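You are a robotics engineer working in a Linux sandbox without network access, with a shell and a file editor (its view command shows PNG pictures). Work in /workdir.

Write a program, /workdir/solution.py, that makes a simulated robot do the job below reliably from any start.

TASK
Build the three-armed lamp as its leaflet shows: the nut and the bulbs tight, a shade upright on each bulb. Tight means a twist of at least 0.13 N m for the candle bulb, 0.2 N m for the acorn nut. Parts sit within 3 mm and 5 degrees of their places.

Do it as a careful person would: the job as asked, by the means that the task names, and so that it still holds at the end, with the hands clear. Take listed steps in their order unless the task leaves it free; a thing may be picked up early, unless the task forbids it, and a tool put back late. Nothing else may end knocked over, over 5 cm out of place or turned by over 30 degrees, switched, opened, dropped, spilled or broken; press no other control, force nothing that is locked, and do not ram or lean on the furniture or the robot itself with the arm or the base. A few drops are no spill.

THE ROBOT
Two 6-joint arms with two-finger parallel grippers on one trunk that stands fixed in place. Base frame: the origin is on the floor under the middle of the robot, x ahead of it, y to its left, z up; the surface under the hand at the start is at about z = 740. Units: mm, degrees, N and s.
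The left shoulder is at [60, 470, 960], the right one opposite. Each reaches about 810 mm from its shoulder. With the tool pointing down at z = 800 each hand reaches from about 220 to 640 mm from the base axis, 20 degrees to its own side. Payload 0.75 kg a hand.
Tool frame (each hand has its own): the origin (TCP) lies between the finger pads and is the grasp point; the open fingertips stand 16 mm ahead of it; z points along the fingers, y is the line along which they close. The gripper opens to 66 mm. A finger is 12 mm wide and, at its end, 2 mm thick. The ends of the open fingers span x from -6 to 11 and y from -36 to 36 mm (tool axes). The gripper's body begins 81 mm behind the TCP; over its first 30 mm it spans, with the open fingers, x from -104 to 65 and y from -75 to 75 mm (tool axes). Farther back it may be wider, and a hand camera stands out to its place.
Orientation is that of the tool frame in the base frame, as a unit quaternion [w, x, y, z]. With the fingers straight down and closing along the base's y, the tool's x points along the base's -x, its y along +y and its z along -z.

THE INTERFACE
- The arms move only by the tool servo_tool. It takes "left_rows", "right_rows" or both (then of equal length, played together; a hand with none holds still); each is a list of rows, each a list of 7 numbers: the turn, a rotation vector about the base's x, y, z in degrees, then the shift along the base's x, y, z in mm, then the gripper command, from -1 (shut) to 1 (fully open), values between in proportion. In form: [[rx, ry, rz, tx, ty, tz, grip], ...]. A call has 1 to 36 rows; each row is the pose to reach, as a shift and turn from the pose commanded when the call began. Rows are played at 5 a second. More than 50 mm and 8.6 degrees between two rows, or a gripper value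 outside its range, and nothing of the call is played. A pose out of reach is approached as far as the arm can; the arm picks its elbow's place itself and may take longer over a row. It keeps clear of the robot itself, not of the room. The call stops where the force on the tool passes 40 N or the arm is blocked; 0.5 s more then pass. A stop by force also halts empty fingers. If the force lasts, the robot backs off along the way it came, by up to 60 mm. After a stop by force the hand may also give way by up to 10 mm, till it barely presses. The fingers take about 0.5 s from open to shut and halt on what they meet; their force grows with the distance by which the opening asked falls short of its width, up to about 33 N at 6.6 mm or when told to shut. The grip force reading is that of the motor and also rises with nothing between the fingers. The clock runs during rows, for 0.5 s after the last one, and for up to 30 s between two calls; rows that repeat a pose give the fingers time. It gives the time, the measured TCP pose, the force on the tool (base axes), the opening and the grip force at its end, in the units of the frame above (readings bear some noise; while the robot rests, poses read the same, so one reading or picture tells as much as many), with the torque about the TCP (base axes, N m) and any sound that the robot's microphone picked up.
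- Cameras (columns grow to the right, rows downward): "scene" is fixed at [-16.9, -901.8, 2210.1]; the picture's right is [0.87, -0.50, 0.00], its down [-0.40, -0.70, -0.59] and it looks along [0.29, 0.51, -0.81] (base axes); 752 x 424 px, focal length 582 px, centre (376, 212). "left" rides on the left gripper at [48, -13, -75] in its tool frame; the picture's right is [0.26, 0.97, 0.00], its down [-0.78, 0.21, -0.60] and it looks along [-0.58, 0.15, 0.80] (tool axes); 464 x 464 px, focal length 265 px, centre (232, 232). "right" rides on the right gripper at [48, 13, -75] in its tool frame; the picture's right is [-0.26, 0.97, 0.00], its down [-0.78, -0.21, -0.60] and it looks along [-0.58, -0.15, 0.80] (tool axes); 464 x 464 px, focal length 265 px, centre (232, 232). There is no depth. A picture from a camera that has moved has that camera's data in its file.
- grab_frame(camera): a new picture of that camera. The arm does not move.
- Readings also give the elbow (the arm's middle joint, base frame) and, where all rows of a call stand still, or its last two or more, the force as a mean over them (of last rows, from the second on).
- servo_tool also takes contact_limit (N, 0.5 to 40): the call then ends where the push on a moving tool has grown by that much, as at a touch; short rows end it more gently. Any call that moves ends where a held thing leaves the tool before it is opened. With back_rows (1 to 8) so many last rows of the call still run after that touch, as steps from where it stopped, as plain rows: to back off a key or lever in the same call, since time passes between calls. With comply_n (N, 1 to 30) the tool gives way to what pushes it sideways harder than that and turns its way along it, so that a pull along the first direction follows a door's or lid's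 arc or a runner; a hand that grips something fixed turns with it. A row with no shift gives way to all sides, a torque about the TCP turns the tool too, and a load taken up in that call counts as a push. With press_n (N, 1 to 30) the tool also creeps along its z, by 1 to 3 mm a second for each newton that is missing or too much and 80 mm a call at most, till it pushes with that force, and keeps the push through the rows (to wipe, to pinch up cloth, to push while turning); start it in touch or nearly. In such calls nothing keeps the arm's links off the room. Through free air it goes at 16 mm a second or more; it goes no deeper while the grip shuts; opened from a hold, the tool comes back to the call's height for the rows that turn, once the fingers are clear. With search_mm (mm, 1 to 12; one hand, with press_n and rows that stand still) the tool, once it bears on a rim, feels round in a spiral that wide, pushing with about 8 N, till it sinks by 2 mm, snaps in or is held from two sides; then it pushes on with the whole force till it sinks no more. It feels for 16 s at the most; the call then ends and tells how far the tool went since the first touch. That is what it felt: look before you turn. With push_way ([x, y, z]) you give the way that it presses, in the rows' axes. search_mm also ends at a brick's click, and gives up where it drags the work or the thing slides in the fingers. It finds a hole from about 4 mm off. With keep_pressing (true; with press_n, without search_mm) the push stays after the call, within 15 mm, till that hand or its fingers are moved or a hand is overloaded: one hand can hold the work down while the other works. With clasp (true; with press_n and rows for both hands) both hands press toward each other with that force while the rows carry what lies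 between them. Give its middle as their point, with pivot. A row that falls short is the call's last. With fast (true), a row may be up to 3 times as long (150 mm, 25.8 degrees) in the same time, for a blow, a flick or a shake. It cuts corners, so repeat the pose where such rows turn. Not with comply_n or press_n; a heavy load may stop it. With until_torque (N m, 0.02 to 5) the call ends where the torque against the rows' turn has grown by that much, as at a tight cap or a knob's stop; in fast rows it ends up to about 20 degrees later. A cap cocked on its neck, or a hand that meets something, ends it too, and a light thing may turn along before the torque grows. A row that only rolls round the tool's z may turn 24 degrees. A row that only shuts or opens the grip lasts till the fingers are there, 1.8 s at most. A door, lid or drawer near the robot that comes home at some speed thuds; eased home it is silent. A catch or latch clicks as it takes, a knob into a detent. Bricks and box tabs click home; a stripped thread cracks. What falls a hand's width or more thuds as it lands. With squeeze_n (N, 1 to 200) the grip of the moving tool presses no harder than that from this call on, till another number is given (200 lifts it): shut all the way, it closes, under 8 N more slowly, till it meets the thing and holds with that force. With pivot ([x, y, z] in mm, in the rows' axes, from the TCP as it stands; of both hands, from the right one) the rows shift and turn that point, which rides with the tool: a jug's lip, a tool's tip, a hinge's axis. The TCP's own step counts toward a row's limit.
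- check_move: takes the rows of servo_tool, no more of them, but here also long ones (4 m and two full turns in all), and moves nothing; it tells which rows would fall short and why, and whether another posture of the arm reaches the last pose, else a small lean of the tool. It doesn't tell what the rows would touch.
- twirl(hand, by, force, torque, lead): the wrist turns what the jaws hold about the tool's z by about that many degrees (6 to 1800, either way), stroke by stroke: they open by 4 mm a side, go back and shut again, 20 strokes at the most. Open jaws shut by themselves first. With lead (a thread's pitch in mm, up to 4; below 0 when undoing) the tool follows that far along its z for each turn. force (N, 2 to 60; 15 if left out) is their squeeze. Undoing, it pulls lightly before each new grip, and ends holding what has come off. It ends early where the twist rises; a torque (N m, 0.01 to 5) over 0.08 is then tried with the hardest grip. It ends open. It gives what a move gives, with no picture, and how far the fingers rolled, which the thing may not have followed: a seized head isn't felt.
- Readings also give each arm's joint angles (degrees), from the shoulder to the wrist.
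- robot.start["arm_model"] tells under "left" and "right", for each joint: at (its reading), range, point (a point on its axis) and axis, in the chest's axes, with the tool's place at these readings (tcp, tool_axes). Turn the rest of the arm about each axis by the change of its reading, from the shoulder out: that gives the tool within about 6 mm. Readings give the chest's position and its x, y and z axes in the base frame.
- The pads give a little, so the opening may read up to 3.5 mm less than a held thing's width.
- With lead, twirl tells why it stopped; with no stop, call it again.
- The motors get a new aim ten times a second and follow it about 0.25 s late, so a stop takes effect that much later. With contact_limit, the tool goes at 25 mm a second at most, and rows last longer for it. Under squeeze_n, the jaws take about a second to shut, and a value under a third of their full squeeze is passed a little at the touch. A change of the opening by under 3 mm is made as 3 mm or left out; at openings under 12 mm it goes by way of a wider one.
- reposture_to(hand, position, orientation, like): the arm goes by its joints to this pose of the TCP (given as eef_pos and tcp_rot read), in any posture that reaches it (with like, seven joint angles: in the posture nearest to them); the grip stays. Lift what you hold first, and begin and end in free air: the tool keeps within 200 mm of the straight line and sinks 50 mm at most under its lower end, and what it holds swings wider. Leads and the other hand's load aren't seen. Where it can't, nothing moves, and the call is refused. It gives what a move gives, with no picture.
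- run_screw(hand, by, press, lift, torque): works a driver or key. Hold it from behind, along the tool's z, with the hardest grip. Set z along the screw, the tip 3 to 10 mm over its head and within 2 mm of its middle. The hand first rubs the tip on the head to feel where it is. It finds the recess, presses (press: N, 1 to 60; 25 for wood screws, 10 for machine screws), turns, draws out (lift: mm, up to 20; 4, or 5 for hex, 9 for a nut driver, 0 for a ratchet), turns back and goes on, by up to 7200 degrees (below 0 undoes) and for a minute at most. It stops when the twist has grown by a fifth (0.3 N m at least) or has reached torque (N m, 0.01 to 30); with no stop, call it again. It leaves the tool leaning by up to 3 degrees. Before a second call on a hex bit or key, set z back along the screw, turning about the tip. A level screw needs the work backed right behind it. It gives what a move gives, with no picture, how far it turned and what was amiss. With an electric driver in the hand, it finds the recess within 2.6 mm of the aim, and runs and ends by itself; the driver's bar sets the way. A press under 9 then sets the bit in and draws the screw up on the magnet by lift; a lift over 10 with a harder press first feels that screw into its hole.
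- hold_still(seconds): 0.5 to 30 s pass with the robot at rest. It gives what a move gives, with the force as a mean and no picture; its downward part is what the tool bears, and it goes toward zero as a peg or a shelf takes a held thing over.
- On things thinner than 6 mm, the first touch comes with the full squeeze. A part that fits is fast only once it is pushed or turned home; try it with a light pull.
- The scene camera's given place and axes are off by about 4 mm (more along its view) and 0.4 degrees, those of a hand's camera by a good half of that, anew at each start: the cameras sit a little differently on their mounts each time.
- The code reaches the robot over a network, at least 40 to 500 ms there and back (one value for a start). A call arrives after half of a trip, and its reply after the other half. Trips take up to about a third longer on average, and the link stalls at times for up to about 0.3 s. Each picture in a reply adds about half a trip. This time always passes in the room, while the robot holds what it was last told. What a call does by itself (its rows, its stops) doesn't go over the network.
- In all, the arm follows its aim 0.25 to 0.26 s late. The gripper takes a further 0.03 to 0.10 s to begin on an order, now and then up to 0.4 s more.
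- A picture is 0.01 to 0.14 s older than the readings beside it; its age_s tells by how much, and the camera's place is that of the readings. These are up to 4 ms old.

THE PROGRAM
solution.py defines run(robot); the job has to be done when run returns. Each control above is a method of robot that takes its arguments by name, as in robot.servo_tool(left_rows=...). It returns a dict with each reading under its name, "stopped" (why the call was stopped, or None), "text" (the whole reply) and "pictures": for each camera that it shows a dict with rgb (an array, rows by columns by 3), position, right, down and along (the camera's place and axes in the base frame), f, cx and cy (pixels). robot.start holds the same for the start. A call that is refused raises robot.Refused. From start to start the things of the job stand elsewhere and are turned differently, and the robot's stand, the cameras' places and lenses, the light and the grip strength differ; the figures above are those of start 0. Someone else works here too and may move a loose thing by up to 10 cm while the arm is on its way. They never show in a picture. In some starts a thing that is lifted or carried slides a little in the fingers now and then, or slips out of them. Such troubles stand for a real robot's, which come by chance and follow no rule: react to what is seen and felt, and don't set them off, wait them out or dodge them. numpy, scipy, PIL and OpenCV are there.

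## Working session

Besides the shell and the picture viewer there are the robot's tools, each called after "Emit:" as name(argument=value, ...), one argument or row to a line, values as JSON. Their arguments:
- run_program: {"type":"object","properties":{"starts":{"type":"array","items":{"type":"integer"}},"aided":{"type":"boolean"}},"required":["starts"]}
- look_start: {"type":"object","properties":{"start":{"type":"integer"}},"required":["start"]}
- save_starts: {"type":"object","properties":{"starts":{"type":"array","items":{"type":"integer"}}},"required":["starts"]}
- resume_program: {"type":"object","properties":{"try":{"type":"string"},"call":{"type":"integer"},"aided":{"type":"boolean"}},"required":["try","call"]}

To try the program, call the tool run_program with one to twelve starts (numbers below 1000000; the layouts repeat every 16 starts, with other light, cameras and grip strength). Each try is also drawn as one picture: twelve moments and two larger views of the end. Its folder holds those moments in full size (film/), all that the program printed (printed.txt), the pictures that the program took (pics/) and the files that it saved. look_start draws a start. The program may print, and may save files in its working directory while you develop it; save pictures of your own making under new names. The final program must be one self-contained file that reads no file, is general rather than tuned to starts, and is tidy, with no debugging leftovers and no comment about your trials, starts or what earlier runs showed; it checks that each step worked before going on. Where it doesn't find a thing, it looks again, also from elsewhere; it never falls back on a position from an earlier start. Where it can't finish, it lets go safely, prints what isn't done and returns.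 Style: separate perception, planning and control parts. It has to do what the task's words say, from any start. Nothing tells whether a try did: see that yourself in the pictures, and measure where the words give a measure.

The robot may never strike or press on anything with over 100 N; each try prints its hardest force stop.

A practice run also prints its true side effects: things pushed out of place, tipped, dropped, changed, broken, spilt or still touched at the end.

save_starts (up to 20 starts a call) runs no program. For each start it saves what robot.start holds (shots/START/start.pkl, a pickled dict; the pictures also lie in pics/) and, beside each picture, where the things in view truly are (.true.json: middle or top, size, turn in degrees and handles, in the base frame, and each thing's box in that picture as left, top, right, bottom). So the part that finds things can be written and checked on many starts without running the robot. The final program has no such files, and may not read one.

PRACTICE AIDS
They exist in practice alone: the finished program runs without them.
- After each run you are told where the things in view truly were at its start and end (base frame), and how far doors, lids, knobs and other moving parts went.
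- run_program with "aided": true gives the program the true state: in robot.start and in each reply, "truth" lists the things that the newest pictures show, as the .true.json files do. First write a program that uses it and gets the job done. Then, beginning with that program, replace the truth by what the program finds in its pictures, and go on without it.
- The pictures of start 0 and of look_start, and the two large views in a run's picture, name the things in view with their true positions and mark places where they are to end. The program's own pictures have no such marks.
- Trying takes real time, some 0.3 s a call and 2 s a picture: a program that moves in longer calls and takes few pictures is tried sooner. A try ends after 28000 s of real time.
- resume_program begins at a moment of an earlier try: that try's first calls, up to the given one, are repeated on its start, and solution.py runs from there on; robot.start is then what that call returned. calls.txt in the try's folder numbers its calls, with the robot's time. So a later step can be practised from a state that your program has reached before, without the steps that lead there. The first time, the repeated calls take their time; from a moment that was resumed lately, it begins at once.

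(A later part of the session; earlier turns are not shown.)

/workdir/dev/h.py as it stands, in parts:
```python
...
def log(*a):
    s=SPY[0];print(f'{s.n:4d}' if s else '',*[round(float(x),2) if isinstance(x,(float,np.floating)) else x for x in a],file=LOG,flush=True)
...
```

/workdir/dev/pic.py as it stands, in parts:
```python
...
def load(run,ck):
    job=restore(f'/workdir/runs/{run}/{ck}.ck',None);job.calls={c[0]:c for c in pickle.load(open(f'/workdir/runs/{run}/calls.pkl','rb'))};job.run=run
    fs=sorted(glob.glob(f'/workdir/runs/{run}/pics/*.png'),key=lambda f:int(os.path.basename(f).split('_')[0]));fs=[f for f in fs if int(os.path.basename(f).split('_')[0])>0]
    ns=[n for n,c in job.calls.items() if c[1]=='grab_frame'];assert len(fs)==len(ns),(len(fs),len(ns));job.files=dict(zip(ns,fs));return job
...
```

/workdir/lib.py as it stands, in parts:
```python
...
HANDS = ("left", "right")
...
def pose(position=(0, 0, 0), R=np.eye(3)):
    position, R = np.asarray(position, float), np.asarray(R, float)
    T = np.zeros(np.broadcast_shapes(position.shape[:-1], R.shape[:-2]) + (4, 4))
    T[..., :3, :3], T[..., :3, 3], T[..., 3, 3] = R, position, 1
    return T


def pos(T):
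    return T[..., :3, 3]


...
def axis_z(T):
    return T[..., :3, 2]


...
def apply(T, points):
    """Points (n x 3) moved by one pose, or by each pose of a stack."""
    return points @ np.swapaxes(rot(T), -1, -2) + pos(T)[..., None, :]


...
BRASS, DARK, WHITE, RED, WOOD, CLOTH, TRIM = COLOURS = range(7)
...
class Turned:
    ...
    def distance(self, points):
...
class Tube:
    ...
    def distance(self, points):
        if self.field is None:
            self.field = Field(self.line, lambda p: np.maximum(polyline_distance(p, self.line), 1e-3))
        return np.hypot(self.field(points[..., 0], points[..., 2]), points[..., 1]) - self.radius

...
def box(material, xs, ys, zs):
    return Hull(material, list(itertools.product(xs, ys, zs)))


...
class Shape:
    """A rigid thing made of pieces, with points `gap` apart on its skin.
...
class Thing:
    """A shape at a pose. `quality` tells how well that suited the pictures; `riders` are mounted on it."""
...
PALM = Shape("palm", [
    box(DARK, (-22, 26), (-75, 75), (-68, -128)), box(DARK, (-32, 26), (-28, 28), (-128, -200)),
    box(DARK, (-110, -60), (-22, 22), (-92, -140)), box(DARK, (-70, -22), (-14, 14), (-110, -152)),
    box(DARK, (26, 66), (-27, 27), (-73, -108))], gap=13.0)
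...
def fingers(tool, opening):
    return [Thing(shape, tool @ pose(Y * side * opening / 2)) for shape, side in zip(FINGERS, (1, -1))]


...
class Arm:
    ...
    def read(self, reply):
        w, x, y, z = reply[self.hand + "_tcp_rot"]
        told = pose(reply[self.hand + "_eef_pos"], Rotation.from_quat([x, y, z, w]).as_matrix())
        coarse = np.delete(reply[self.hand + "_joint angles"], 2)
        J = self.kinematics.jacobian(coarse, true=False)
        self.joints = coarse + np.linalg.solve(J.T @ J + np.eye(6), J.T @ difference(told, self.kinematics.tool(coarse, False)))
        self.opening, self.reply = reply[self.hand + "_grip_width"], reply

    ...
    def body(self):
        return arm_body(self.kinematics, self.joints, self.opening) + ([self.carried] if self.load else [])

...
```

```bash
cd /workdir; python dev/lg.py 028_start164 0 290
```

```text
 34 calibration [[-.70 .30 -.30 .70 3.6 -1.1 -.10 -.10 -.00 1.7 .30 -1.2]
 34 stock [('column', [414, 53.0, 806], .82), ('shade', [391, -236, 778], .63), ('shade', [470, -103, 778], .62), ('shade', [612, -296, 778], .60), ('arm rack', [467, 317, 767], .74), ('bulb rack', [275, 341, 7
 40 look at [620 252 754] 3
 46 look at [616 344 766] 3
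 46 stock [('arm', [621, 306, 762], .64), ('cover', [301, 64, 747], .89), ('bulb', [555, 106, 757], .82), ('bulb', [215, 83, 758], .80), ('bulb', [309, 168, 757], .75), ('sleeve', [486, -220, 764], .79), ('slee
 46 ---- mark clock 114 cpu 66 mem 568
 46 fetch nut [307 -55.7 753] right scores [2.4 2.1 3.5] width 24.5 lean 3.5 shift to [427 -347 752]
 48 refit nut [.13 .13 .44 .03 .05 .22] [.63] [71] q .63
 52 around .70 [-.13 .00 .43 -.07 .14 .84]
 53 shut [-.15 .00 .19 -.06 .04 -.67] width 24.5 25.1
 62 refit nut [-.87 -.86 -1.6 -1.00 -3.4 -.37] [.17] [77] q .13
 62 MISHAP the nut is not where it should be
 62 at put_down < shift_one < stand_column < next_move < work
 72 look at [439 -359 753] 4
 72 recheck shade [391 -236 778] [-.01 .19 -.51] q .66
 72 recheck shade [470 -103 778] [.08 .31 -.54] q .61
 72 recheck shade [612 -296 778] [-.13 -.40 .15] q .61
 72 recheck sleeve [486 -220 764] [-.06 -.09 -.33] q .88
 72 recheck sleeve [291 -348 765] [.20 -.15 -.72] q .73
 72 stock [('nut', [433, -366, 753], .78)]
 72 ---- mark clock 200 cpu 82 mem 568
 72 fetch cover [301 64 747] left scores [2.7 2.3] width 51.6 lean .67 shift to [520 480 740]
 74 refit cover [1.4 .45 -.00 -.17 .25 .66] [.88] [99] q .88
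 77 around .56 [-.14 -.07 .05 -.18 -.77 -.03]
 78 shut [-.03 -.09 .00 -.37 -.56 -.21] width 51.6 51.0
 88 refit cover [.52 -.44 .01 -.26 .29 -2.0] [.84] [109] q .84
 88 ---- mark clock 243 cpu 91 mem 568
 88 fetch bulb [215 83 758] left scores [2.3] width 35.3 lean 15.6 shift to [437 623 769]
 91 refit bulb [.38 -.11 .51 -.75 -.24 .21] [.75] [104] q .74
 94 call {} | None [] | left hand out of reach, approached as far as the arm can: row 4 (row 4: the arm would meet the robot's body; short by 6.0 mm and .00 degrees) / left joints allow a turn about the tool's 
 95 call {} | None [] | left hand out of reach, approached as far as the arm can: row 1 (row 1: the arm would meet the robot's body; short by 8.0 mm and .00 degrees) / left joints allow a turn about the tool's 
 96 call {} | None [] | left hand out of reach, approached as far as the arm can: row 1 (row 1: the arm would meet the robot's body; short by 8.0 mm and .00 degrees) / left joints allow a turn about the tool's 
 97 call {} | None [] | left hand out of reach, approached as far as the arm can: row 1 (row 1: the arm would meet the robot's body; short by 8.0 mm and .00 degrees) / left joints allow a turn about the tool's 
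 98 call {} | None [] | left hand out of reach, approached as far as the arm can: row 1 (row 1: the arm would meet the robot's body; short by 7.0 mm and .00 degrees) / left joints allow a turn about the tool's 
 99 call {} | None [] | left hand out of reach, approached as far as the arm can: row 1 (row 1: the arm would meet the robot's body; short by 8.0 mm and .00 degrees) / left joints allow a turn about the tool's 
 100 call {} | None [] | left hand out of reach, approached as far as the arm can: row 1 (row 1: the arm would meet the robot's body; short by 8.0 mm and .00 degrees) / left joints allow a turn about the tool's
 101 call {} | None [] | left hand out of reach, approached as far as the arm can: row 1 (row 1: the arm would meet the robot's body; short by 8.0 mm and .00 degrees) / left joints allow a turn about the tool's
 101 around 7.7 [.03 -.08 -.23 2.4 -.41 9.3]
 101 shut [.03 -.08 -.23 2.4 -.41 9.3] width 35.3 52.1
 102 MISHAP the left hand did not get its grip
 102 at take < grip < pick_up < shift_one < stand_column < next_move < work
 112 look at [215 83 758] 4
 112 recheck column [414 52.9 806] [-.23 -.06 .03] q .83
 112 recheck shade [391 -236 778] [.94 -1.9 -.09] q .63
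 112 recheck arm rack [466 317 767] [-.10 .04 .30] q .84
 112 recheck bulb rack [275 341 751] [.07 -.41 -.31] q .94
 112 recheck sleeve board [267 -184 753] [.29 -1.1 -.84] q .76
 112 recheck arm [494 186 784] [.01 .33 .06] q .67
 112 recheck arm [621 306 762] [.11 .14 .64] q .65
 112 recheck bulb [214 83 758] [-.04 .66 -1.3] q .58
 112 recheck bulb [309 168 757] [-.30 .04 -.09] q .92
 112 recheck sleeve [212 -239 764] [.06 -.65 .31] q .57
 112 stock []
 112 ---- mark clock 292 cpu 99 mem 568
 112 fetch bulb [214 83 757] left scores [1.8] width 36.0 lean 14.0 shift to [436 623 767]
 114 refit bulb [.96 .06 .10 -.63 .23 .49] [.83] [93] q .81
 117 call {} | None [] | left hand out of reach, approached as far as the arm can: row 3 (row 3: the arm would meet the robot's body; short by 8.0 mm and .00 degrees) / left joints allow a turn about the tool's
 118 call {} | None [] | left hand out of reach, approached as far as the arm can: row 1 (row 1: the arm would meet the robot's body; short by 10.0 mm and .00 degrees) / left joints allow a turn about the tool'
 119 call {} | None [] | left hand out of reach, approached as far as the arm can: row 1 (row 1: the arm would meet the robot's body; short by 11.0 mm and .00 degrees) / left joints allow a turn about the tool'
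 120 call {} | None [] | left hand out of reach, approached as far as the arm can: row 1 (row 1: the arm would meet the robot's body; short by 11.0 mm and .00 degrees) / left joints allow a turn about the tool'
 121 call {} | None [] | left hand out of reach, approached as far as the arm can: row 1 (row 1: the arm would meet the robot's body; short by 10.0 mm and .00 degrees) / left joints allow a turn about the tool'
 122 call {} | None [] | left hand out of reach, approached as far as the arm can: row 1 (row 1: the arm would meet the robot's body; short by 9.0 mm and .00 degrees) / left joints allow a turn about the tool's
 123 call {} | None [] | left hand out of reach, approached as far as the arm can: row 1 (row 1: the arm would meet the robot's body; short by 10.0 mm and .00 degrees) / left joints allow a turn about the tool'
 124 call {} | None [] | left hand out of reach, approached as far as the arm can: row 1 (row 1: the arm would meet the robot's body; short by 10.0 mm and .00 degrees) / left joints allow a turn about the tool'
 124 around 12.2 [.05 .10 .09 3.4 -1.6 14.6]
 124 shut [.05 .10 .09 3.4 -1.6 14.6] width 36.0 51.0
 125 MISHAP the left hand did not get its grip
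 125 at take < grip < pick_up < shift_one < stand_column < next_move < work
 135 look at [214 83 757] 4
 135 recheck column [414 52.8 806] [-.38 -.09 .08] q .84
 135 recheck bulb rack [275 341 751] [-.10 .09 .15] q .94
 135 recheck arm [494 186 784] [.18 -.00 -.01] q .74
 135 recheck bulb [214 84 756] [.32 -.32 .69] q .45
 135 recheck bulb [308 168 757] [-.00 .24 -.02] q .85
 135 stock [('bulb', [214, 83, 757], .46)]
 141 look at [214 83 757] 3
 141 stock [('bulb', [214, 83, 757], .58)]
 141 ---- mark clock 356 cpu 114 mem 568
 141 fetch bulb [214 83 757] left scores [-1.7] width 35.3 lean 15.4 shift to [436 623 767]
 144 refit bulb [1.2 .19 -.40 .19 -.03 .29] [.85] [94] q .83
 148 call {} | None [] | left hand out of reach, approached as far as the arm can: row 2 (row 2: the arm would meet the robot's body; short by 5.0 mm and .00 degrees) / left joints allow a turn about the tool's
 149 call {} | None [] | left hand out of reach, approached as far as the arm can: row 1 (row 1: the arm would meet the robot's body; short by 8.0 mm and .00 degrees) / left joints allow a turn about the tool's
 150 call {} | None [] | left hand out of reach, approached as far as the arm can: row 1 (row 1: the arm would meet the robot's body; short by 8.0 mm and .00 degrees) / left joints allow a turn about the tool's
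 151 call {} | None [] | left hand out of reach, approached as far as the arm can: row 1 (row 1: the arm would meet the robot's body; short by 8.0 mm and .00 degrees) / left joints allow a turn about the tool's
 152 call {} | None [] | left hand out of reach, approached as far as the arm can: row 1 (row 1: the arm would meet the robot's body; short by 7.0 mm and .00 degrees) / left joints allow a turn about the tool's
 153 call {} | None [] | left hand out of reach, approached as far as the arm can: row 1 (row 1: the arm would meet the robot's body; short by 7.0 mm and .00 degrees) / left joints allow a turn about the tool's
 154 call {} | None [] | left hand out of reach, approached as far as the arm can: row 1 (row 1: the arm would meet the robot's body; short by 11.0 mm and .00 degrees) / left joints allow a turn about the tool'
 155 call {} | None [] | left hand out of reach, approached as far as the arm can: row 1 (row 1: the arm would meet the robot's body; short by 11.0 mm and .00 degrees) / left joints allow a turn about the tool'
 155 around 14.4 [.08 .08 -.28 4.3 .03 17.3]
 155 shut [.08 .08 -.28 4.3 .03 17.3] width 35.3 52.1
 156 MISHAP the left hand did not get its grip
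 156 at take < grip < pick_up < shift_one < stand_column < next_move < work
 166 look at [214 83 757] 4
 166 recheck column [413 52.7 806] [.37 .08 -.30] q .83
 166 recheck bulb rack [275 341 751] [-.06 .10 -.31] q .94
 166 recheck arm [494 186 784] [.40 .37 -.40] q .68
 166 recheck bulb [308 168 757] [-.03 -.07 -.08] q .85
 166 recheck bulb [214 83 756] [.22 -.13 .42] q .47
 166 stock []
 166 ---- mark clock 410 cpu 118 mem 568
 166 fetch bulb [214 83 757] left scores [-1.9] width 35.3 lean 15.4 shift to [436 623 768]
 168 refit bulb [-.05 -.04 .14 .02 -.16 .09] [.78] [105] q .75
 171 call {} | None [] | left hand out of reach, approached as far as the arm can: row 3 (row 3: the arm would meet the robot's body; short by 7.0 mm and .00 degrees) / left joints allow a turn about the tool's
 172 call {} | None [] | left hand out of reach, approached as far as the arm can: row 1 (row 1: the arm would meet the robot's body; short by 10.0 mm and .00 degrees) / left joints allow a turn about the tool'
 173 call {} | None [] | left hand out of reach, approached as far as the arm can: row 1 (row 1: the arm would meet the robot's body; short by 10.0 mm and .00 degrees) / left joints allow a turn about the tool'
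 174 call {} | None [] | left hand out of reach, approached as far as the arm can: row 1 (row 1: the arm would meet the robot's body; short by 10.0 mm and .00 degrees) / left joints allow a turn about the tool'
 175 call {} | None [] | left hand out of reach, approached as far as the arm can: row 1 (row 1: the arm would meet the robot's body; short by 10.0 mm and .00 degrees) / left joints allow a turn about the tool'
 176 call {} | None [] | left hand out of reach, approached as far as the arm can: row 1 (row 1: the arm would meet the robot's body; short by 10.0 mm and .00 degrees) / left joints allow a turn about the tool'
 177 call {} | None [] | left hand out of reach, approached as far as the arm can: row 1 (row 1: the arm would meet the robot's body; short by 9.0 mm and .00 degrees) / left joints allow a turn about the tool's
 178 call {} | None [] | left hand out of reach, approached as far as the arm can: row 1 (row 1: the arm would meet the robot's body; short by 10.0 mm and .00 degrees) / left joints allow a turn about the tool'
 178 around 11.8 [.14 .21 -.20 3.5 .56 14.2]
 178 shut [.14 .21 -.20 3.5 .56 14.2] width 35.3 52.1
 179 MISHAP the left hand did not get its grip
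 179 at take < grip < pick_up < shift_one < stand_column < next_move < work
 189 look at [214 83 757] 4
 189 recheck column [414 52.8 806] [-.04 .17 .53] q .83
 189 recheck shade [392 -238 778] [-.37 .71 .42] q .62
 189 recheck arm rack [466 317 767] [.52 .31 .26] q .86
 189 recheck bulb rack [275 341 751] [.21 -.10 .47] q .91
 189 recheck sleeve board [268 -185 752] [-.30 1.4 .74] q .77
 189 recheck arm [494 186 784] [.35 -.08 .33] q .66
 189 recheck arm [621 306 763] [1.3 .79 .05] q .64
 189 recheck bulb [308 168 757] [-.15 -.24 .36] q .89
 189 recheck sleeve [212 -240 765] [-.19 -.63 -1.1] q .61
 189 recheck bulb [214 83 757] [-.11 .07 .07] q .57
 189 stock []
 189 ---- mark clock 456 cpu 123 mem 568
 189 fetch bulb [214 83 757] left scores [-2.6] width 40.0 lean 36.8 shift to [436 623 767]
 191 refit bulb [1.3 .16 -.27 .02 -.34 .68] [.86] [93] q .83
 196 around .39 [.09 .09 -.20 -.54 .11 .30]
 197 shut [.09 .02 -.30 -.62 .20 .59] width 40.0 37.3
 207 refit bulb [2.6 -.29 2.3 -2.1 -1.0 1.1] [.87] [106] q .85
 207 ---- mark clock 500 cpu 129 mem 568
 207 haul left 18.1 [414 53.1 740] [320 30.0 740] site [320 30.0 740] [-.11 -.03 22.6 -94 -23.1 -.34]
 211 refit column [-.12 -.04 .03 .33 -.18 -.88] [.78] [503] q .78
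 215 around .96 [.19 -.14 -.01 -.34 1.3 -.40]
 216 shut [.04 -.19 .11 .15 .50 -.13] width 18.1 17.8
 226 hauled [.40 -2.4 -2.8 8.8 4.2 -.81] to site [-.37 2.4 3.0 -.56 -.72 .74] .42
 226 MISHAP the column is not where it was slid to
 226 at haul < stand_column < next_move < work
 235 look at [313 26.4 803] 4
 235 recheck shade [470 -102 778] [.10 -.46 .40] q .68
 235 recheck arm rack [467 318 768] [-.68 -.53 .04] q .84
 235 recheck bulb rack [275 341 751] [.20 .02 -.20] q .90
 235 recheck arm [495 186 784] [-.76 .06 -.60] q .73
 235 recheck bulb [308 168 757] [.69 -.08 -.31] q .86
 235 recheck column [312 26.5 806] [7.1 3.5 -.23] q .45
 235 stock []
 235 ---- mark clock 570 cpu 139 mem 568
 235 fetch arm [494 186 784] left scores [-4.3 5.8 -4.6] width 13.1 lean 3.4 tilt .00 [-.16 -.68]
 237 refit arm [1.7 -.25 .55 .24 -.34 -.38] [.73] [116] q .70
 245 around 1.2 [.08 .16 -.16 -1.2 -1.1 -.63]
 246 shut [-.04 .08 -.14 -.56 -1.5 -.56] width 13.1 13.2
 252 load arm [.32 -1.2 .79 .75 -.02 -.95] [.71 .78] [115 191] shift [.12 .31 -.13]
 252 refit column [-.07 -.00 .03 -.24 -.17 -.01] [.92 .81] [245 385] q .84
 252 lined [1.1 .22 21.3]
 256 load arm [-.58 -.53 -.21 .14 -.13 -.64] [.67 .81] [116 189] shift [-.31 .07 -.18]
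 256 refit column [-.25 .19 -.02 -.41 -.39 .31] [.90 .77] [214 378] q .79
 256 lined [.73 .41 -.35]
 258 pressed [.39 .27 -.29]
 260 load arm [.06 .83 -.08 .34 -.18 .37] [.63 .81] [113 125] shift [-.32 .19 -.46]
 260 refit column [-.29 .14 .11 .03 -.14 .34] [.82 .78] [188 372] q .78
 260 lowered [1.1 .05 -.78]
 265 refit column [-.05 .08 -.15 .09 .20 .43] [.86 .80] [457 377] q .82
 265 refit arm [-.48 1.1 .35 .27 -.30 .10] [.77 .84] [123 174] q .76
 265 inspect [1.3 .40 .10]
 265 ---- mark clock 623 cpu 143 mem 568
 265 fetch arm [383 429 755] left scores [-3.8 -3.8] width 20.7 lean 6.3 tilt 105 [-.16 -.16]
 268 refit arm [.23 .63 -.09 .52 .39 .33] [.62] [189] q .56
 272 around .38 [.16 -.13 -.33 -.14 -.09 .45]
 273 shut [-.06 -.09 -.03 -.22 -.76 -.02] width 20.7 19.7
 274 call {} | stopped in row 7 (left hand): the held thing left the tool
 274 MISHAP the left arm was stopped: stopped in row 7 (left hand): the held thing left the tool
 274 at glide < pick_up < fetch < fit_one < add_part < next_move < work
 287 look at [383 429 755] 4
 287 recheck arm rack [466 317 768] [.15 .49 -.45] q .69
 287 recheck bulb rack [275 341 751] [-.09 .54 .20] q .86
 287 recheck arm [383 429 755] [-2.9 2.0 1.9] q .13
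 287 stock [('arm', [373, 442, 755], .60)]
 287 ---- mark clock 668 cpu 150 mem 568
 287 fetch arm [623 307 763] left scores [-3.8 -3.8] width 20.7 lean 23.1 tilt 75 [-.16 -.16]
 289 refit arm [.31 2.3 1.3 -.30 -.08 -.77] [.67] [231] q .59
```

```bash
cd /workdir; grep -c "robot's body" runs/*/log.txt | grep -v ":0"; cat dev/cl.py; cat > /tmp/body.py <<'E'
import pickle,glob,re,sys
exec(open('/workdir/lib.py').read())
np.set_printoptions(precision=1,suppress=True,linewidth=220)
TR=Thing(Shape("t",[box(DARK,(-200,180),(-620,620),(500,832))],gap=400.),pose())
rows=[]
for d in sorted(glob.glob('/workdir/runs/02[3-8]*')):
    try:C=pickle.load(open(d+'/calls.pkl','rb'))
    except Exception as e:continue
    L=open(d+'/log.txt').read().split('\n')
    bad={int(l.split()[0]):l for l in L if "robot's body" in l}
    for n,k,kw,o in C:
        if k!='servo_tool':continue
        for h in HANDS:
            if h+'_rows' not in kw:continue
            w,x,y,z=o[h+'_tcp_rot'];T=pose(o[h+'_eef_pos'],Rotation.from_quat([x,y,z,w]).as_matrix())
            if T[0,3]>330 and n not in bad:continue
            op=o[h+'_grip_width']
            f=min(TR.distance(apply(t.T,t.shape.points),99).min() for t in fingers(T,op))
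            p=TR.distance(apply(T,PALM.points),99)
            rows.append((d[-12:],n,h,n in bad,f,p.min(),pos(T),axis_z(T),T[:3,0],op,PALM.points[p.argmin()]))
pickle.dump(rows,open('/tmp/body.pkl','wb'))
last=None
for r in sorted(rows,key=lambda r:(r[0],r[1])):
    if (r[3] or min(r[4],r[5])<22) and (last is None or r[0]!=last[0] or r[1]>last[1]+8):
        print(r[0],r[1],r[2][0],'BAD' if r[3] else 'ok',f'f {r[4]:.0f} p {r[5]:.0f}',r[6],r[7].round(2)*100,r[8].round(2)*100,r[9],r[10]);last=r
E
python /tmp/body.py | cut -c1-200 | head -70
```

```text
runs/023_start96/log.txt:1
runs/025_start132/log.txt:16
runs/028_start164/log.txt:32
"""cl.py run from to hand : calls with readings"""
import pickle,sys,glob,numpy as np
np.set_printoptions(precision=1,suppress=True,linewidth=220)
d=glob.glob(f'/workdir/runs/{sys.argv[1]}*')[0];a,b=map(int,sys.argv[2:4]);h=sys.argv[4]
for n,k,kw,o in pickle.load(open(d+'/calls.pkl','rb')):
    if a<=n<=b and (h+'_rows' in kw or kw.get('hand')==h):
        r=kw.get(h+'_rows');f=lambda v,p=1:' '.join(f'{x:.{p}f}' for x in v)
        print(n,k[:5],(f'{len(r)}r[{f(r[-1])}]' if r is not None else ''),*[f'{x[:5]}={y}' for x,y in kw.items() if x in('press_n','until_torque','squeeze_n','search_mm')],'STOP' if o['stopped'] else '','p',f(o[h+'_eef_pos']),'F',f(o[h+'_contact_force'],0),'Tz',f'{o[h+"_torque"][2]:.2f}','j6',o[h+'_joint angles'][6],'w',o[h+'_grip_width'],*[v for x,v in o.items() if 'sound' in x and v])
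/023_start96 647 l ok f 38 p 12 [276.2 314.3 782.9] [ 11.  29. -95.] [29. 91. 31.] 50.0 [-16.2 -75.  -68. ]
/023_start96 663 l BAD f 82 p 99 [157.5 402.6 935.3] [ 40. -26. -88.] [-62.  63. -47.] 65.9 [-110.  -22.  -92.]
/023_start98 347 l ok f 12 p 20 [223.4  14.3 780.8] [-23. -11. -97.] [ 85.  47. -25.] 65.5 [-16.2 -75.  -68. ]
/023_start98 784 l ok f 87 p 17 [224.3 -86.9 926.6] [ 95. -13. -30.] [30. -0. 95.] 33.6 [-110.  -22.  -92.]
/023_start99 851 l ok f 41 p 20 [276.5 167.3 822.1] [ 46.  14. -87.] [-88.  -2. -47.] 66.1 [ 66.  -21.6 -73. ]
023_start108 512 r ok f 22 p 25 [ 225.1 -171.2  771.7] [-45.  23. -86.] [-78.  37.  51.] 43.0 [ 24.1 -75.  -68. ]
023_start108 753 r ok f 77 p 21 [199.7   6.4 938. ] [ 94.  27. -19.] [ 28. -32.  91.] 66.0 [-105.5   18.   -92. ]
024_start112 437 l ok f 21 p 27 [130.2 155.1 887.7] [ 70.  51. -50.] [-32.  85.  42.] 66.0 [-16.2 -75.  -68. ]
024_start112 629 l ok f 44 p 20 [282.4 315.9 786. ] [ 10.  28. -96.] [-29. -91. -29.] 50.2 [ 14.5  75.  -68. ]
024_start119 844 l ok f 55 p 20 [270.9 -23.7 911.9] [99. 11. -9.] [  -9.    2. -100.] 47.9 [ 66.  -21.6 -73. ]
024_start122 526 l ok f 64 p 17 [309.2 -85.6 789.1] [ 48. -13. -87.] [-82.  28. -50.] 43.2 [  66.   -21.6 -108. ]
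024_start124 516 r ok f 21 p 79 [ 214.  -170.8  844.5] [  -1.    1. -100.] [99. 12. -1.] 66.0 [ 14.5  75.  -68. ]
025_start130 240 r ok f 15 p 17 [216.2  14.6 760.9] [-23.  -6. -97.] [ 95.  21. -24.] 66.0 [-22. -63. -68.]
025_start131 723 l ok f 53 p 8 [289.7 170.4 786.1] [ 48.   8. -87.] [-87.  -3. -48.] 50.1 [ 66.   10.8 -90.5]
025_start132 71 l ok f 15 p 68 [234.   75.7 833.1] [-19. -10. -98.] [-17.  98.  -7.] 63.9 [ 44.2   7.4 -73. ]
025_start132 80 l BAD f 7 p 20 [223.5  72.8 777.4] [-19.  -9. -98.] [-17.  98.  -6.] 49.6 [ -2.8 -39.  -68. ]
025_start132 94 l ok f 15 p 70 [233.4  82.2 833.9] [-20. -13. -97.] [ 17. -98.   9.] 64.9 [  3.   9. -68.]
025_start132 103 l BAD f 8 p 25 [222.6  79.9 783.4] [-20. -10. -98.] [ 16. -98.   7.] 49.6 [ -8.6  39.  -68. ]
025_start132 123 r ok f 13 p 49 [232.1  59.2 835.1] [-21.  39. -90.] [ -8. -92. -38.] 66.0 [ 66.  27. -73.]
025_start132 477 r ok f 38 p 9 [280.3  -5.7 893.2] [ 85.  51. -14.] [-10. -11. -99.] 39.4 [  66.    27.  -100.2]
025_start132 647 r ok f 19 p 22 [ 216.5 -240.3  774. ] [-44.  25. -86.] [ 78. -38. -51.] 43.2 [-14.  75. -68.]
026_start137 367 l ok f 43 p 15 [264.8 119.3 762.7] [  -8.    5. -100.] [-33. -94.  -2.] 40.0 [ 14.5  75.  -68. ]
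026_start141 1088 r ok f 20 p 53 [135.  -95.9 886.4] [ 57. -37. -73.] [-30. -93.  23.] 65.9 [-14.  75. -68.]
026_start142 287 r ok f 41 p 12 [ 280.1 -353.9  785.6] [ 18. -18. -97.] [-49.  84. -25.] 39.4 [ 24.1 -75.  -68. ]
026_start142 737 l ok f 93 p 20 [217.1 -39.1 934.1] [ 95.  18. -26.] [26.  3. 97.] 33.7 [-110.  -22.  -92.]
026_start147 938 l ok f 43 p 19 [292.8 254.  789. ] [ 37.  14. -92.] [-72. -58. -38.] 50.8 [ 26.   75.  -84.8]
028_start160 554 l ok f 44 p 17 [278.9 305.3 776.6] [  5.  54. -84.] [32. 78. 53.] 50.2 [-22. -75. -83.]
028_start164 90 l ok f 14 p 69 [234.1  65.9 833.6] [-22.   2. -98.] [-14.  99.   5.] 65.9 [-10.5  -9.  -68. ]
028_start164 99 l BAD f 7 p 20 [222.6  68.8 775.5] [-22.   3. -98.] [-14.  99.   6.] 52.1 [ -8.6 -51.  -68. ]
028_start164 113 l ok f 14 p 74 [232.6  75.1 837.7] [-19.   2. -98.] [   6. -100.   -3.] 65.9 [ 16.4   9.  -68. ]
028_start164 122 l BAD f 9 p 24 [222.5  76.4 781.8] [-19.   4. -98.] [   5. -100.   -5.] 51.0 [ 26.  45. -68.]
028_start164 143 l ok f 15 p 72 [233.8  81.  836. ] [-21. -11. -97.] [ 16. -98.   8.] 65.9 [  3.   9. -68.]
028_start164 152 l BAD f 10 p 24 [224.3  77.8 781.8] [-22.  -8. -97.] [ 15. -99.   5.] 52.1 [ -8.6  39.  -68. ]
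028_start164 167 l ok f 14 p 69 [233.7  78.3 833.9] [-21.  -9. -97.] [-15.  99.  -6.] 65.9 [ 44.2   7.4 -73. ]
028_start164 176 l BAD f 8 p 22 [224.1  73.5 778.7] [-22. -10. -97.] [-16.  98.  -6.] 52.1 [ -2.8 -39.  -68. ]
028_start164 193 l ok f 16 p 15 [229.1  58.  773.8] [-39.  42. -82.] [-44.  70.  56.] 54.8 [ -2. -75. -68.]
028_start164 631 r ok f 19 p 28 [ 219.8 -241.7  770.9] [-48.  16. -86.] [-82.  25.  51.] 42.9 [ 47.8 -27.  -73. ]
028_start167 859 l ok f 55 p 20 [312.6 -15.9 907.6] [95. 30. -8.] [  -7.   -3. -100.] 47.9 [  66.    16.2 -108. ]
028_start170 487 l ok f 59 p 19 [308.5 -85.6 790.9] [ 46. -22. -86.] [-76.  41. -51.] 43.0 [  66.   -21.6 -108. ]
028_start175 774 l ok f 52 p 21 [302.9 429.1 786.4] [ 39.  28. -88.] [-70. -53. -48.] 49.9 [  66.    27.  -100.2]
```

```bash
cd /workdir; python dev/lg.py 028_start167 985 1200 "recheck|refit (column|arm)"
```

```text
 990 load shade [.93 1.2 1.3 4.2 -3.2 2.7] [.54 .73] [88 206] shift [-.95 1.6 .94]
 990 lined [1.9 4.0 21.6]
 994 load shade [.95 -.38 .78 .14 -1.0 -.76] [.57 .73] [81 223] shift [.03 1.00 .64]
 994 lined [1.6 .16 -.67]
 998 load shade [.73 2.1 1.6 3.3 -1.9 .55] [.58 .70] [83 229] shift [.34 .01 -.45]
 998 lowered [2.3 3.1 2.1]
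1003 refit shade [2.2 -.83 .01 .62 1.9 .84] [.75 .58] [249 358] q .62
1003 inspect [2.4 2.0 .84]
1003 ---- mark clock 1955 cpu 161 mem 544
1003 fetch shade [613 -191 778] right scores [6.4] width 6.5 lean 21.8 shift to [540 -220 740]
1005 refit shade [.24 -.33 -.00 -.25 -.33 .87] [.56] [348] q .54
1012 around 1.1 [.18 -.26 -.09 .38 .85 1.3]
1013 shut [-.01 -.26 .11 -.24 1.3 .35] width 6.5 3.7
1022 refit shade [.22 -.89 -.00 -.11 3.6 .31] [.55] [369] q .53
1022 ---- mark clock 1997 cpu 168 mem 544
1022 fetch shade [541 -216 779] right scores [.41] width 6.5 lean 46.4 tilt 46.5 [1.3 -.28]
1025 refit shade [-.86 1.1 -.00 -.18 -.10 -.26] [.65] [305] q .61
1029 around .97 [-.00 -.17 .06 -.27 .80 1.2]
1030 shut [-.18 -.18 .23 .32 -.25 .05] width 6.5 6.5
1038 load shade [2.5 5.3 4.3 10.0 -5.7 3.9] [.51 .73] [91 276] shift [-.14 .75 -.57]
1038 lined [6.2 13.6 9.9]
1038 MISHAP the shade cannot go to its place as it sits in the hand
1038 at mount < fit_one < add_part < next_move < work
1049 refit shade [-.64 -.16 -.00 2.6 -.03 -.45] [.63] [403] q .59
1058 look at [541 -220 779] 4
1066 look at [311 175 890] 4
1066 stock []
1066 ---- mark clock 2103 cpu 179 mem 544
1066 fetch shade [544 -220 778] right scores [-.66] width 6.5 lean 46.5 tilt 46.5 [1.3 -.29]
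1068 refit shade [.38 -.49 -.00 .66 .40 -.18] [.68] [361] q .66
1073 around .43 [-.10 -.09 -.22 .38 .18 .51]
1074 shut [-.16 -.20 -.12 .88 .89 .80] width 6.5 5.8
1076 MISHAP no way was found for the right arm
1076 at go < line_up < mount < fit_one < add_part < next_move < work
1085 refit shade [2.4 8.4 -.05 -9.5 3.7 -.26] [.23] [429] q .18
1085 MISHAP the shade is not where it should be
1085 at put_down < unload < free_hands < work
1095 look at [541 -219 780] 4
1095 stock [('shade', [530, -215, 778], .60)]
1095 ---- mark clock 2175 cpu 191 mem 544
1095 fetch shade [530 -215 778] right scores [-2.0] width 6.5 lean 46.4 tilt 46.5 [1.3 -.30]
1097 refit shade [-.56 .03 -.00 -.02 -.74 .17] [.66] [313] q .61
1107 around 1.3 [.25 -.27 .08 .12 1.3 1.5]
1108 shut [.24 -.57 .13 1.7 -.02 -.40] width 6.5 8.2
1114 load shade [.61 3.5 1.7 6.7 -2.5 4.9] [.58 .77] [96 199] shift [-.96 1.5 1.3]
1114 lined [4.3 4.6 22.3]
1114 MISHAP the shade cannot go to its place as it sits in the hand
1114 at mount < fit_one < add_part < next_move < work
1124 refit shade [-.16 -.15 -.00 1.8 .99 .50] [.64] [373] q .63
1134 look at [521 -200 778] 4
1143 look at [307 171 890] 4
1143 stock []
1143 ---- mark clock 2291 cpu 201 mem 544
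1143 fetch shade [523 -199 778] right scores [-2.1] width 6.5 lean 46.5 tilt 46.5 [1.3 -.29]
1146 refit shade [-.30 .24 -.00 -.16 -.40 -.22] [.69] [293] q .63
1153 around 1.3 [.26 -.10 .04 .44 .88 1.5]
1154 shut [-.19 -.10 .22 .67 -.41 .31] width 6.5 7.5
1163 load shade [-.10 1.7 .44 4.0 -.62 2.4] [.56 .65] [94 268] shift [-.46 .21 -.26]
1163 lined [1.6 2.5 12.5]
1170 load shade [.38 .74 .60 .72 -.34 .13] [.55 .73] [88 304] shift [-.42 -.03 -1.1]
1170 lined [.99 .85 .97]
1175 load shade [.27 -1.2 -.16 -.69 -1.1 .29] [.52 .64] [94 265] shift [-.30 .70 .39]
1175 lowered [.73 1.4 1.4]
1180 refit shade [-.88 .50 -.01 -.26 -.38 .36] [.65 .58] [271 356] q .58
1180 inspect [1.0 .46 .36]
1180 ---- mark clock 2364 cpu 208 mem 544
1185 look at [475 78 928] 2
1185 refit shade [.43 -.51 -.00 .48 .30 -.08] [.67 .72] [281 309] q .68
1185 inspect [.67 .57 -.08]
1190 look at [311 -16.3 929] 2
1190 refit shade [-.37 .66 -.00 -.69 -.38 -.17] [.59 .63] [307 247] q .59
1190 inspect [.76 .79 -.17]
1195 look at [312 174 927] 2
1195 refit shade [-.42 .16 -.00 -.15 -.42 .00] [.69 .64] [331 334] q .65
1195 inspect [.45 .45 .00]
1196 END clock 2413 cpu 212
```

```bash
cd /workdir; python dev/lg.py 028_start170 860 1020 "recheck|refit (column|arm)|around|inspect"; echo; python dev/lg.py 028_start175 1030 1110 "recheck|refit (column|arm)|around|inspect"; echo; grep -h "fetch shade" runs/02[4-8]*/log.txt | grep -c . ; for d in runs/02[4-8]*; do echo -n "$d: "; grep -E "fetch shade|MISHAP" $d/log.txt | awk '/fetch shade/{f=1} f' | sed -E 's/^ *([0-9]+) fetch shade \[ *([-0-9.]+) +([-0-9.]+) +([0-9]+)[^]]*\] (l|r).*lean ([0-9]+).*/\5\4\/\6/; s/^ *[0-9]+ MISHAP (.{28}).*/[\1]/' | tr '\n' ' '; echo; done
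```

```text
 860 refit bulb [-.30 -.51 -.01 .38 .18 -2.9] [.86 .69] [83 67] q .77
 860 ---- mark clock 1961 cpu 160 mem 547
 860 fetch shade [472 -95 778] left scores [-3.7 -3.6 .24] width 6.5 lean 46.4 tilt 46.5 [1.3 -4.3]
 865 refit shade [-.58 -.55 -.00 .46 -.53 .15] [.64] [322] q .58
 872 shut [.03 -.31 -.40 -1.1 -1.1 -.09] width 6.5 6.9
 878 load shade [.63 .68 .86 2.1 -2.2 2.2] [.49 .84] [319 216] shift [1.2 -.48 2.5]
 878 lined [.87 1.9 21.8]
 882 load shade [.08 -.00 .08 .13 -.12 .05] [.49 .83] [322 223] shift [.77 -.35 2.3]
 885 load shade [.06 .20 .13 .27 -.14 .03] [.48 .78] [322 217] shift [.84 -.19 2.3]
 885 lined [.17 1.4 -.45]
 890 load shade [-.01 .24 .08 .35 -.24 .69] [.43 .73] [320 175] shift [1.1 -.07 1.6]
 890 lowered [.55 1.5 .64]
 895 refit shade [1.3 .96 .03 -1.2 1.3 -.02] [.60 .60] [358 229] q .57
 895 ---- mark clock 2040 cpu 167 mem 547
 895 fetch shade [627 -290 778] right scores [.37 .38] width 6.5 lean 46.3 tilt 46.5 [1.3 -.31]
 897 refit shade [-.90 -.35 -.00 .05 -.79 -.02] [.69] [363] q .66
 903 shut [-.13 -.30 .30 2.2 -.31 1.1] width 6.5 5.7
 911 load shade [1.7 .81 2.0 5.9 -5.2 3.0] [.77 .68] [100 250] shift [-1.6 -.74 -2.5]
 911 lined [2.9 6.5 16.3]
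 921 load shade [.56 .13 .61 .48 -.87 -.17] [.84 .63] [101 274] shift [-.85 -.54 -2.8]
 921 lined [1.6 1.7 4.8]
 926 load shade [.01 -.21 -.08 -.05 -.18 .36] [.74 .72] [105 259] shift [-.93 .25 -1.9]
 926 lowered [.93 .64 -.83]
 931 refit shade [-.30 -1.4 .00 1.0 .14 -.71] [.63 .51] [268 352] q .54
 931 ---- mark clock 2112 cpu 172 mem 547
 931 fetch shade [616 -108 778] right scores [.37] width 6.5 lean 46.5 tilt 46.5 [1.3 -.31]
 934 refit shade [.87 -.54 .00 .30 .43 .51] [.70] [320] q .63
 940 shut [-.04 -.04 -.17 .70 .79 1.4] width 6.5 5.8
 946 load shade [-1.7 4.6 -3.2 10.5 5.0 7.0] [.53 .64] [314 234] shift [-1.6 .26 -.91]
 946 lined [5.8 11.3 19.1]
 950 load shade [-.07 .07 -.09 .18 -.03 -.75] [.56 .66] [323 312] shift [-2.4 -3.3 -4.0]
 950 lined [.63 2.1 -4.1]
 951 MISHAP no way was found for the right arm
 951 at go < line_up < mount < fit_one < add_part < next_move < work
 961 refit shade [2.0 1.3 -.01 -.02 -.59 -1.5] [.63] [391] q .58
 970 look at [501 -79 781] 4
 980 look at [437 101 892] 4
 980 stock []
 980 ---- mark clock 2243 cpu 186 mem 547
 980 fetch shade [501 -81 778] right scores [.41] width 6.5 lean 46.4 tilt 46.5 [1.3 -.28]
 982 refit shade [.71 .75 .00 -.59 .14 -.07] [.65] [344] q .59
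 988 shut [.41 .26 -.68 .65 .21 -.33] width 6.5 7.0
 994 load shade [-1.1 .49 -1.3 2.5 2.5 2.1] [.55 .68] [289 233] shift [-1.1 .84 -1.3]
 994 lined [1.3 .47 14.6]
 997 load shade [.49 .58 .27 .69 -.38 -.88] [.53 .62] [292 277] shift [-.79 .13 -2.9]
 997 lined [.43 1.7 2.1]
1001 load shade [-.68 -.37 -.53 -.25 .85 1.1] [.50 .69] [296 232] shift [-.67 .52 -1.5]
1001 lowered [1.2 1.8 .94]
1006 refit shade [1.6 -2.7 .01 2.7 1.8 -.56] [.58 .61] [254 342] q .58
1006 ---- mark clock 2302 cpu 192 mem 547
1011 look at [266 181 930] 2
1011 refit shade [.41 -.67 .00 .64 .50 .07] [.60 .76] [340 296] q .65
1015 look at [421 289 928] 2
1015 refit shade [.58 .23 .01 -.24 .54 .02] [.67 .62] [299 365] q .61
1019 look at [437 103 929] 2
1019 refit shade [1.7 -1.5 .05 1.1 .82 -1.5] [.59 .61] [299 260] q .58
1020 END clock 2349 cpu 197

1035 shut [.01 -.27 .10 1.9 1.9 2.9] width 6.5 5.0
1043 load shade [-1.2 4.8 -2.8 12.8 6.1 5.4] [.32 .53] [327 254] shift [-.34 .75 -.69]
1043 lined [5.8 16.2 19.5]
1043 MISHAP the shade cannot go to its place as it sits in the hand
1043 at mount < fit_one < add_part < next_move < work
1054 refit shade [-.80 -.77 .00 -2.6 -1.3 -1.9] [.59] [397] q .57
1064 look at [479 -200 782] 4
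1072 look at [320 173 891] 4
1072 stock []
1072 ---- mark clock 2208 cpu 198 mem 547
1072 fetch shade [477 -201 778] right scores [-inf -3.7] width 6.5 lean 46.4 tilt 46.5 [1.3 -4.4]
1074 refit shade [.38 .50 .00 -.19 .32 .02] [.68] [358] q .63
1080 shut [.41 -.30 -.08 -.26 .82 .35] width 6.5 6.1
1085 load shade [.57 .66 .79 3.4 -1.7 2.1] [.81 .68] [89 204] shift [-.71 .89 1.1]
1085 lined [.96 4.7 16.6]
1091 load shade [-.04 .34 .08 .43 .02 -.11] [.80 .57] [89 282] shift [-.04 .87 .15]
1091 lined [.13 1.9 -1.8]
1095 load shade [-.27 .09 -.23 .30 .20 .61] [.72 .71] [92 247] shift [-.03 .54 -.10]
1095 lowered [.79 .93 .63]
1100 refit shade [1.7 -1.5 .01 1.4 1.6 .49] [.74 .66] [260 372] q .66
1100 ---- mark clock 2262 cpu 202 mem 547
1100 fetch shade [312 -17.2 929] left scores [2.6 2.6] width 6.5 lean 17.4 tilt 17.5 [1.3 -inf]
1103 refit shade [-1.5 .58 .00 -.95 -1.4 .76] [.68] [399] q .65
1107 shut [-.17 .36 .31 -.28 .20 -1.6] width 6.5 3.0

87
runs/024_start112: r777/16 r778/17 r778/46 
runs/024_start114: r778/17 [no grasp was found for the c] [no grasp was found for the c] [no grasp was found for the c] [no grasp was found for the c] [no grasp was found for the c] [no grasp was found for the c] 
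runs/024_start117: r778/17 r778/32 r778/46 
runs/024_start119: r778/16 r778/46 r777/46 
runs/024_start122: l778/46 r778/46 r777/46 
runs/024_start124: r777/16 r778/21 r778/33 
runs/025_start129: r778/17 r778/32 l928/17 r778/33 
runs/025_start130: r778/17 r778/16 r778/17 r778/32 
runs/025_start131: r778/17 r778/17 r778/33 r779/46 [the right arm cannot reach t] [zero-size array to reduction] l1012/18 [the shade is not where it wa] [the left arm was stopped on ] [the left arm was stopped on ] [the left arm was stopped on ] 
runs/025_start132: r777/16 r777/16 r778/21 r778/46 
runs/025_start134: r778/17 r778/46 l927/17 r778/46 
runs/025_start136: r777/17 r778/46 r778/46 
runs/026_start137: r777/16 r777/17 r778/32 
runs/026_start139: r777/17 r778/21 r778/46 [no way was found for the rig] r778/46 
runs/026_start141: r778/17 r778/17 r777/33 
runs/026_start142: r778/17 r778/17 r778/32 
runs/026_start143: r778/17 r777/46 r778/46 [no way was found for the rig] r778/46 [the right arm cannot reach t] r778/46 
runs/026_start147: r777/17 r778/17 r778/32 r779/46 
runs/028_start160: r778/17 r778/17 r778/46 
runs/028_start164: r778/16 r778/32 r778/46 
runs/028_start167: r777/16 r778/46 r777/21 r778/46 [the shade cannot go to its p] r778/46 [no way was found for the rig] [the shade is not where it sh] r778/46 [the shade cannot go to its p] r778/46 
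runs/028_start170: l778/46 r778/46 r778/46 [no way was found for the rig] r778/46 
runs/028_start173: r778/17 r778/17 r778/47 
runs/028_start175: r778/17 r778/46 [the shade cannot go to its p] r778/46 l928/17 r778/32 
```

```bash
cd /workdir; python dev/lg.py 028_start175 372 470 "recheck|refit (column|arm)|around"; python dev/lg.py 028_start170 76 100; python dev/lg.py 028_start173 122 145
```

```text
 373 load cover [.58 .22 -.01 .31 .04 -.57] [.85 .87] [118 69] shift [.16 -1.7 -1.7]
 373 lowered [.45 .27 .73]
 377 refit cover [-.12 .30 .00 -.09 -1.2 -.24] [.50 .94] [109 84] q .69
 377 inspect [.33 1.2 -.24]
 377 ---- mark clock 796 cpu 102 mem 547
 377 fetch nut [582 178 754] left scores [-.57] width 24.5 lean 16.6 tilt 75 [4.0 3.6]
 380 refit nut [.22 -.27 -.91 .99 -.82 .07] [.77] [54] q .76
 387 shut [.11 .14 .06 .23 1.3 -.11] width 24.5 25.1
 392 load nut [.06 1.3 .24 .85 -.06 -.35] [.81 .82] [53 41] shift [-1.7 -1.2 -1.7]
 392 lined [.91 4.4 15.8]
 398 load nut [-.26 -.26 -.88 -.09 .56 -.25] [.74 .69] [55 42] shift [-1.1 -1.4 -2.0]
 398 lined [.95 1.3 -1.1]
 402 pressed [.50 2.8 -.19]
 404 load nut [-.21 -.48 -.73 -.13 .32 .07] [.79 .81] [54 42] shift [-.90 -1.3 -1.4]
 404 lowered [.67 2.7 -.04]
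 409 refit nut [.29 -1.7 -.00 4.7 -2.5 -4.3] [.46 .25] [62 48] q .34
 409 inspect [1.7 5.3 -4.3]
 409 MISHAP the nut did not stay in its place
 409 at mount < fit_one < add_part < next_move < work
 419 look at [373 74 893] 4
 419 stock []
 419 ---- mark clock 869 cpu 110 mem 547
 419 fetch nut [376 73 887] left scores [7.7] width 24.5 lean 14.2 tilt .00 [4.0 3.6]
 421 refit nut [-.33 1.9 .33 -.93 -.46 .26] [.54] [54] q .54
 426 shut [-.15 -.05 -.27 .41 .34 .94] width 24.5 25.1
 431 load nut [-.05 16.4 .01 1.4 .17 -1.9] [.53 .85] [41 33] shift [-.46 .50 2.3]
 431 lined [16.1 4.2 21.9]
 435 load nut [-.72 2.5 .21 2.4 -.08 -5.1] [.78 .73] [39 34] shift [1.7 -.62 -1.5]
 435 lined [2.6 2.2 -.37]
 442 load nut [-.08 -.00 .03 .04 -.03 -.09] [.73 .84] [38 33] shift [1.9 -.38 -1.5]
 442 lined [.20 1.3 .16]
 448 load nut [-.18 -.18 .06 -.12 .16 .11] [.80 .79] [39 35] shift [1.7 -.44 -1.4]
 448 lined [.44 .77 1.3]
 453 pressed [.20 .32 -.37]
 455 load nut [-.86 -1.0 .31 .05 .24 .12] [.83 .81] [38 32] shift [1.5 -.43 -1.4]
 455 lowered [1.7 .92 -.58]
 460 refit nut [-.65 1.4 .00 -.67 -.59 -.24] [.67 .63] [67 50] q .65
 460 inspect [1.6 .89 -.24]
 460 ---- mark clock 929 cpu 116 mem 547
 466 refit nut [.99 1.0 .00 .30 -.70 -.61] [.64 .82] [58 41] q .71
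 466 tighten nut left [1.4 .76 -.61]
 80 refit nut [-.26 .80 .57 1.9 -2.3 -.57] [.85] [59] q .84
 80 ---- mark clock 222 cpu 52 mem 547
 80 haul left 18.1 [460 234 740] [370 190 740] site [370 190 740] [.00 -.00 -15.0 -90 -43.5 .00]
 84 refit column [.55 .74 -1.1 -1.2 .01 .04] [.07] [501] q .05
 84 MISHAP the column is not where it was
 84 at grip < haul < stand_column < next_move < work
 92 look at [460 233 806] 4
 92 recheck column [460 233 806] [1.6 .81 .42] q .08
 92 recheck arm rack [560 405 767] [-.13 -.27 .35] q .80
 92 recheck bulb rack [385 435 751] [.28 -.71 .05] q .87
 92 recheck sleeve board [363 -90 753] [-.38 -.25 .03] q .82
 92 recheck cover [355 36.8 748] [.37 .08 .28] q .80
 92 recheck bulb [297 275 757] [1.8 -.69 1.00] q .70
 92 recheck sleeve [487 43.1 764] [.01 -.15 -.29] q .84
 92 recheck arm [684 431 784] [1.3 .08 -.95] q .65
 92 recheck arm [578 92 755] [-.19 -.42 .79] q .61
 92 stock []
 92 ---- mark clock 250 cpu 60 mem 547
 92 haul left 18.1 [510 238 740] [370 190 740] site [370 190 740] [.03 -.08 -12.8 -140 -48.1 -.33]
 94 refit column [-.11 -.12 -.00 .21 -.21 .27] [.81] [512] q .81
 99 around .99 [.20 .00 .26 .42 1.3 -.33]
 100 shut [.23 .03 .14 .03 .82 -.34] width 18.1 17.8
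 127 hauled [-.04 -.05 .11 -.40 .34 .06] to site [-.00 .03 -1.8 6.2 -9.3 -.16] .70
 127 ---- mark clock 286 cpu 58 mem 548
 127 fetch arm [533 94 784] left scores [-4.2 -3.9 1.8] width 13.1 lean 19.1 tilt 15.0 [-.16 -.16]
 130 refit arm [-2.2 -.62 2.1 1.1 2.9 .12] [.10] [269] q .04
 130 MISHAP the arm is not where it was
 130 at grip < pick_up < fetch < fit_one < add_part < next_move < work
 139 look at [533 94 784] 4
 139 recheck shade [616 -289 778] [.21 .64 .19] q .72
 139 recheck arm rack [566 233 767] [-.17 .07 -.26] q .80
 139 recheck bulb rack [384 244 751] [.01 -.39 .34] q .83
 139 recheck sleeve board [366 -335 753] [-.50 .12 .14] q .70
 139 recheck arm [663 238 800] [-.15 .12 -.16] q .81
 139 recheck arm [533 94 784] [-1.6 7.9 -.36] q .06
 139 recheck cover [315 79 748] [.31 .03 .59] q .89
 139 recheck sleeve [384 -261 764] [.32 1.6 1.5] q .84
 139 recheck column [364 -20.6 806] [-.02 .08 .29] q .86
 139 stock [('arm', [532, 136, 757], .67)]
 139 ---- mark clock 328 cpu 65 mem 548
 139 fetch arm [663 238 800] left scores [-4.3 -2.3 -2.4] width 20.7 lean 48.9 tilt 45.0 [-.16 -.16]
 142 refit arm [.03 -.55 .03 .25 .09 .60] [.86] [213] q .79
 145 around .78 [-.18 .17 .01 -1.0 -.38 -.04]
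```

```bash
cd /workdir; cat /tmp/ed.py; cat dev/drop.py; python dev/lg.py 024_start114 | cut -c1-900; grep -h "held thing left" runs/02[3-8]*/log.txt | grep MISHAP | wc -l; for d in runs/02[3-8]*; do awk -v d=$d '/ fetch /{p=$3} /MISHAP.*(held thing|does not sit)/{getline n; sub(/^ *[0-9]+ +at /,"",n); print d,p,$1,substr(n,1,50)}' $d/log.txt; done
```

```text
def sub(f,*pairs):
    p='/workdir/src/'+f;import glob;p=glob.glob(p+'*')[0];s=open(p).read()
    for a,b in zip(pairs[::2],pairs[1::2]):
        assert s.count(a)==1,(f,s.count(a),a);s=s.replace(a,b)
    open(p,'w').write(s)
"""how often is a part that lies near the lamp beyond all grasps"""
import sys;args=sys.argv[1:];sys.argv=sys.argv[:1]
src=open('/workdir/dev/dry.py').read();exec(src[:src.index("if __name__")])
rng=np.random.default_rng(int(args[0]));res=[]
def lying(shape,xy):
    R=about(Z,rng.uniform(0,360))
    if shape is BULB:R=R@about(Y,102)
    elif shape is SLEEVE or shape is NUT and rng.random()<0.7:R=R@about(Y,90)
    elif shape is COVER and rng.random()<0.4:R=R@about(Y,180)
    t=Thing(shape,pose([*xy,0],R)@pose(-shape.middle));t.T[2,3]+=TABLE_Z+0.3-apply(t.T,shape.points)[:,2].min();return t
for n in map(int,args):
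    job=make(n);c=job.cell;c.wary=False;fixed=c.besides(c.column,*job.loose);site=choose_site(c.column,fixed,job.loose,c.table)
    lamp=[Thing(COLUMN,site)]+[Thing(ARM,T) for T in site@SOCKETS]
    for shape in (COVER,NUT,SLEEVE,BULB):
        ex=[Thing(BULB,T) for T in site@HOLDERS@pose(Z*35)][:2]*(shape is BULB);k=0
        while k<14:
            d=rng.uniform(60,190);a=rng.uniform(0,360);t=lying(shape,(pos(site)+heading(a)*d)[:2]);things=fixed+lamp+ex
            if c.table.distance(t.middle[None])[0]>-10 or min(o.distance(apply(t.T,shape.points),5).min() for o in things)<0:continue
            k+=1;s=max(picking_scores(arm.kinematics,t,grasps_of(shape),things,[]).max() for arm in c.arms)
            if not np.isfinite(s) and shape in GIRTHS:s=max(picking_scores(arm.kinematics,t,odd_grasps(t,Space(arm.kinematics,things,OPEN)),things,[]).max(initial=-np.inf) for arm in c.arms)-100
            res.append((n,shape.name,d,a,s,*t.middle[:2]))
pickle.dump(res,open(f'/tmp/drop{args[0]}.pkl','wb'))

print(time.process_time())
024_start114 53:shRv 70:HR 94:HR 112:HR 137:arL 165:arL 207:arL > [258 no grasp was found for the cover] [268 no grasp was found for the cover] [300 no grasp was found for the cover] [332 no grasp was found for the cover] [365 no grasp was found for the cover] [398 no grasp was found for the cover] 400 END clock 988.9 cpu 201
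12
runs/023_start101 bulb 574 follow < go < put_down < unload < free_hands < wor
runs/023_start108 bulb 1003 glide < pick_up < fetch < fit_one < add_part < nex
runs/023_start96 arm 213 glide < pick_up < fetch < fit_one < add_part < nex
runs/023_start96 cover 286 follow < go < line_up < mount < fit_one < add_part
runs/023_start96 bulb 652 glide < pick_up < fetch < fit_one < add_part < nex
runs/023_start98 bulb 833 glide < line_up < mount < fit_one < add_part < nex
runs/025_start132 cover 288 glide < pick_up < fetch < fit_one < add_part < nex
runs/026_start139 bulb 667 glide < pick_up < fetch < fit_one < add_part < nex
runs/026_start141 bulb 1072 follow < go < line_up < mount < fit_one < add_part
runs/026_start142 bulb 58 glide < pick_up < shift_one < stand_column < next_
runs/028_start164 arm 274 glide < pick_up < fetch < fit_one < add_part < nex
runs/028_start167 nut 365 glide < pick_up < fetch < fit_one < add_part < nex
```

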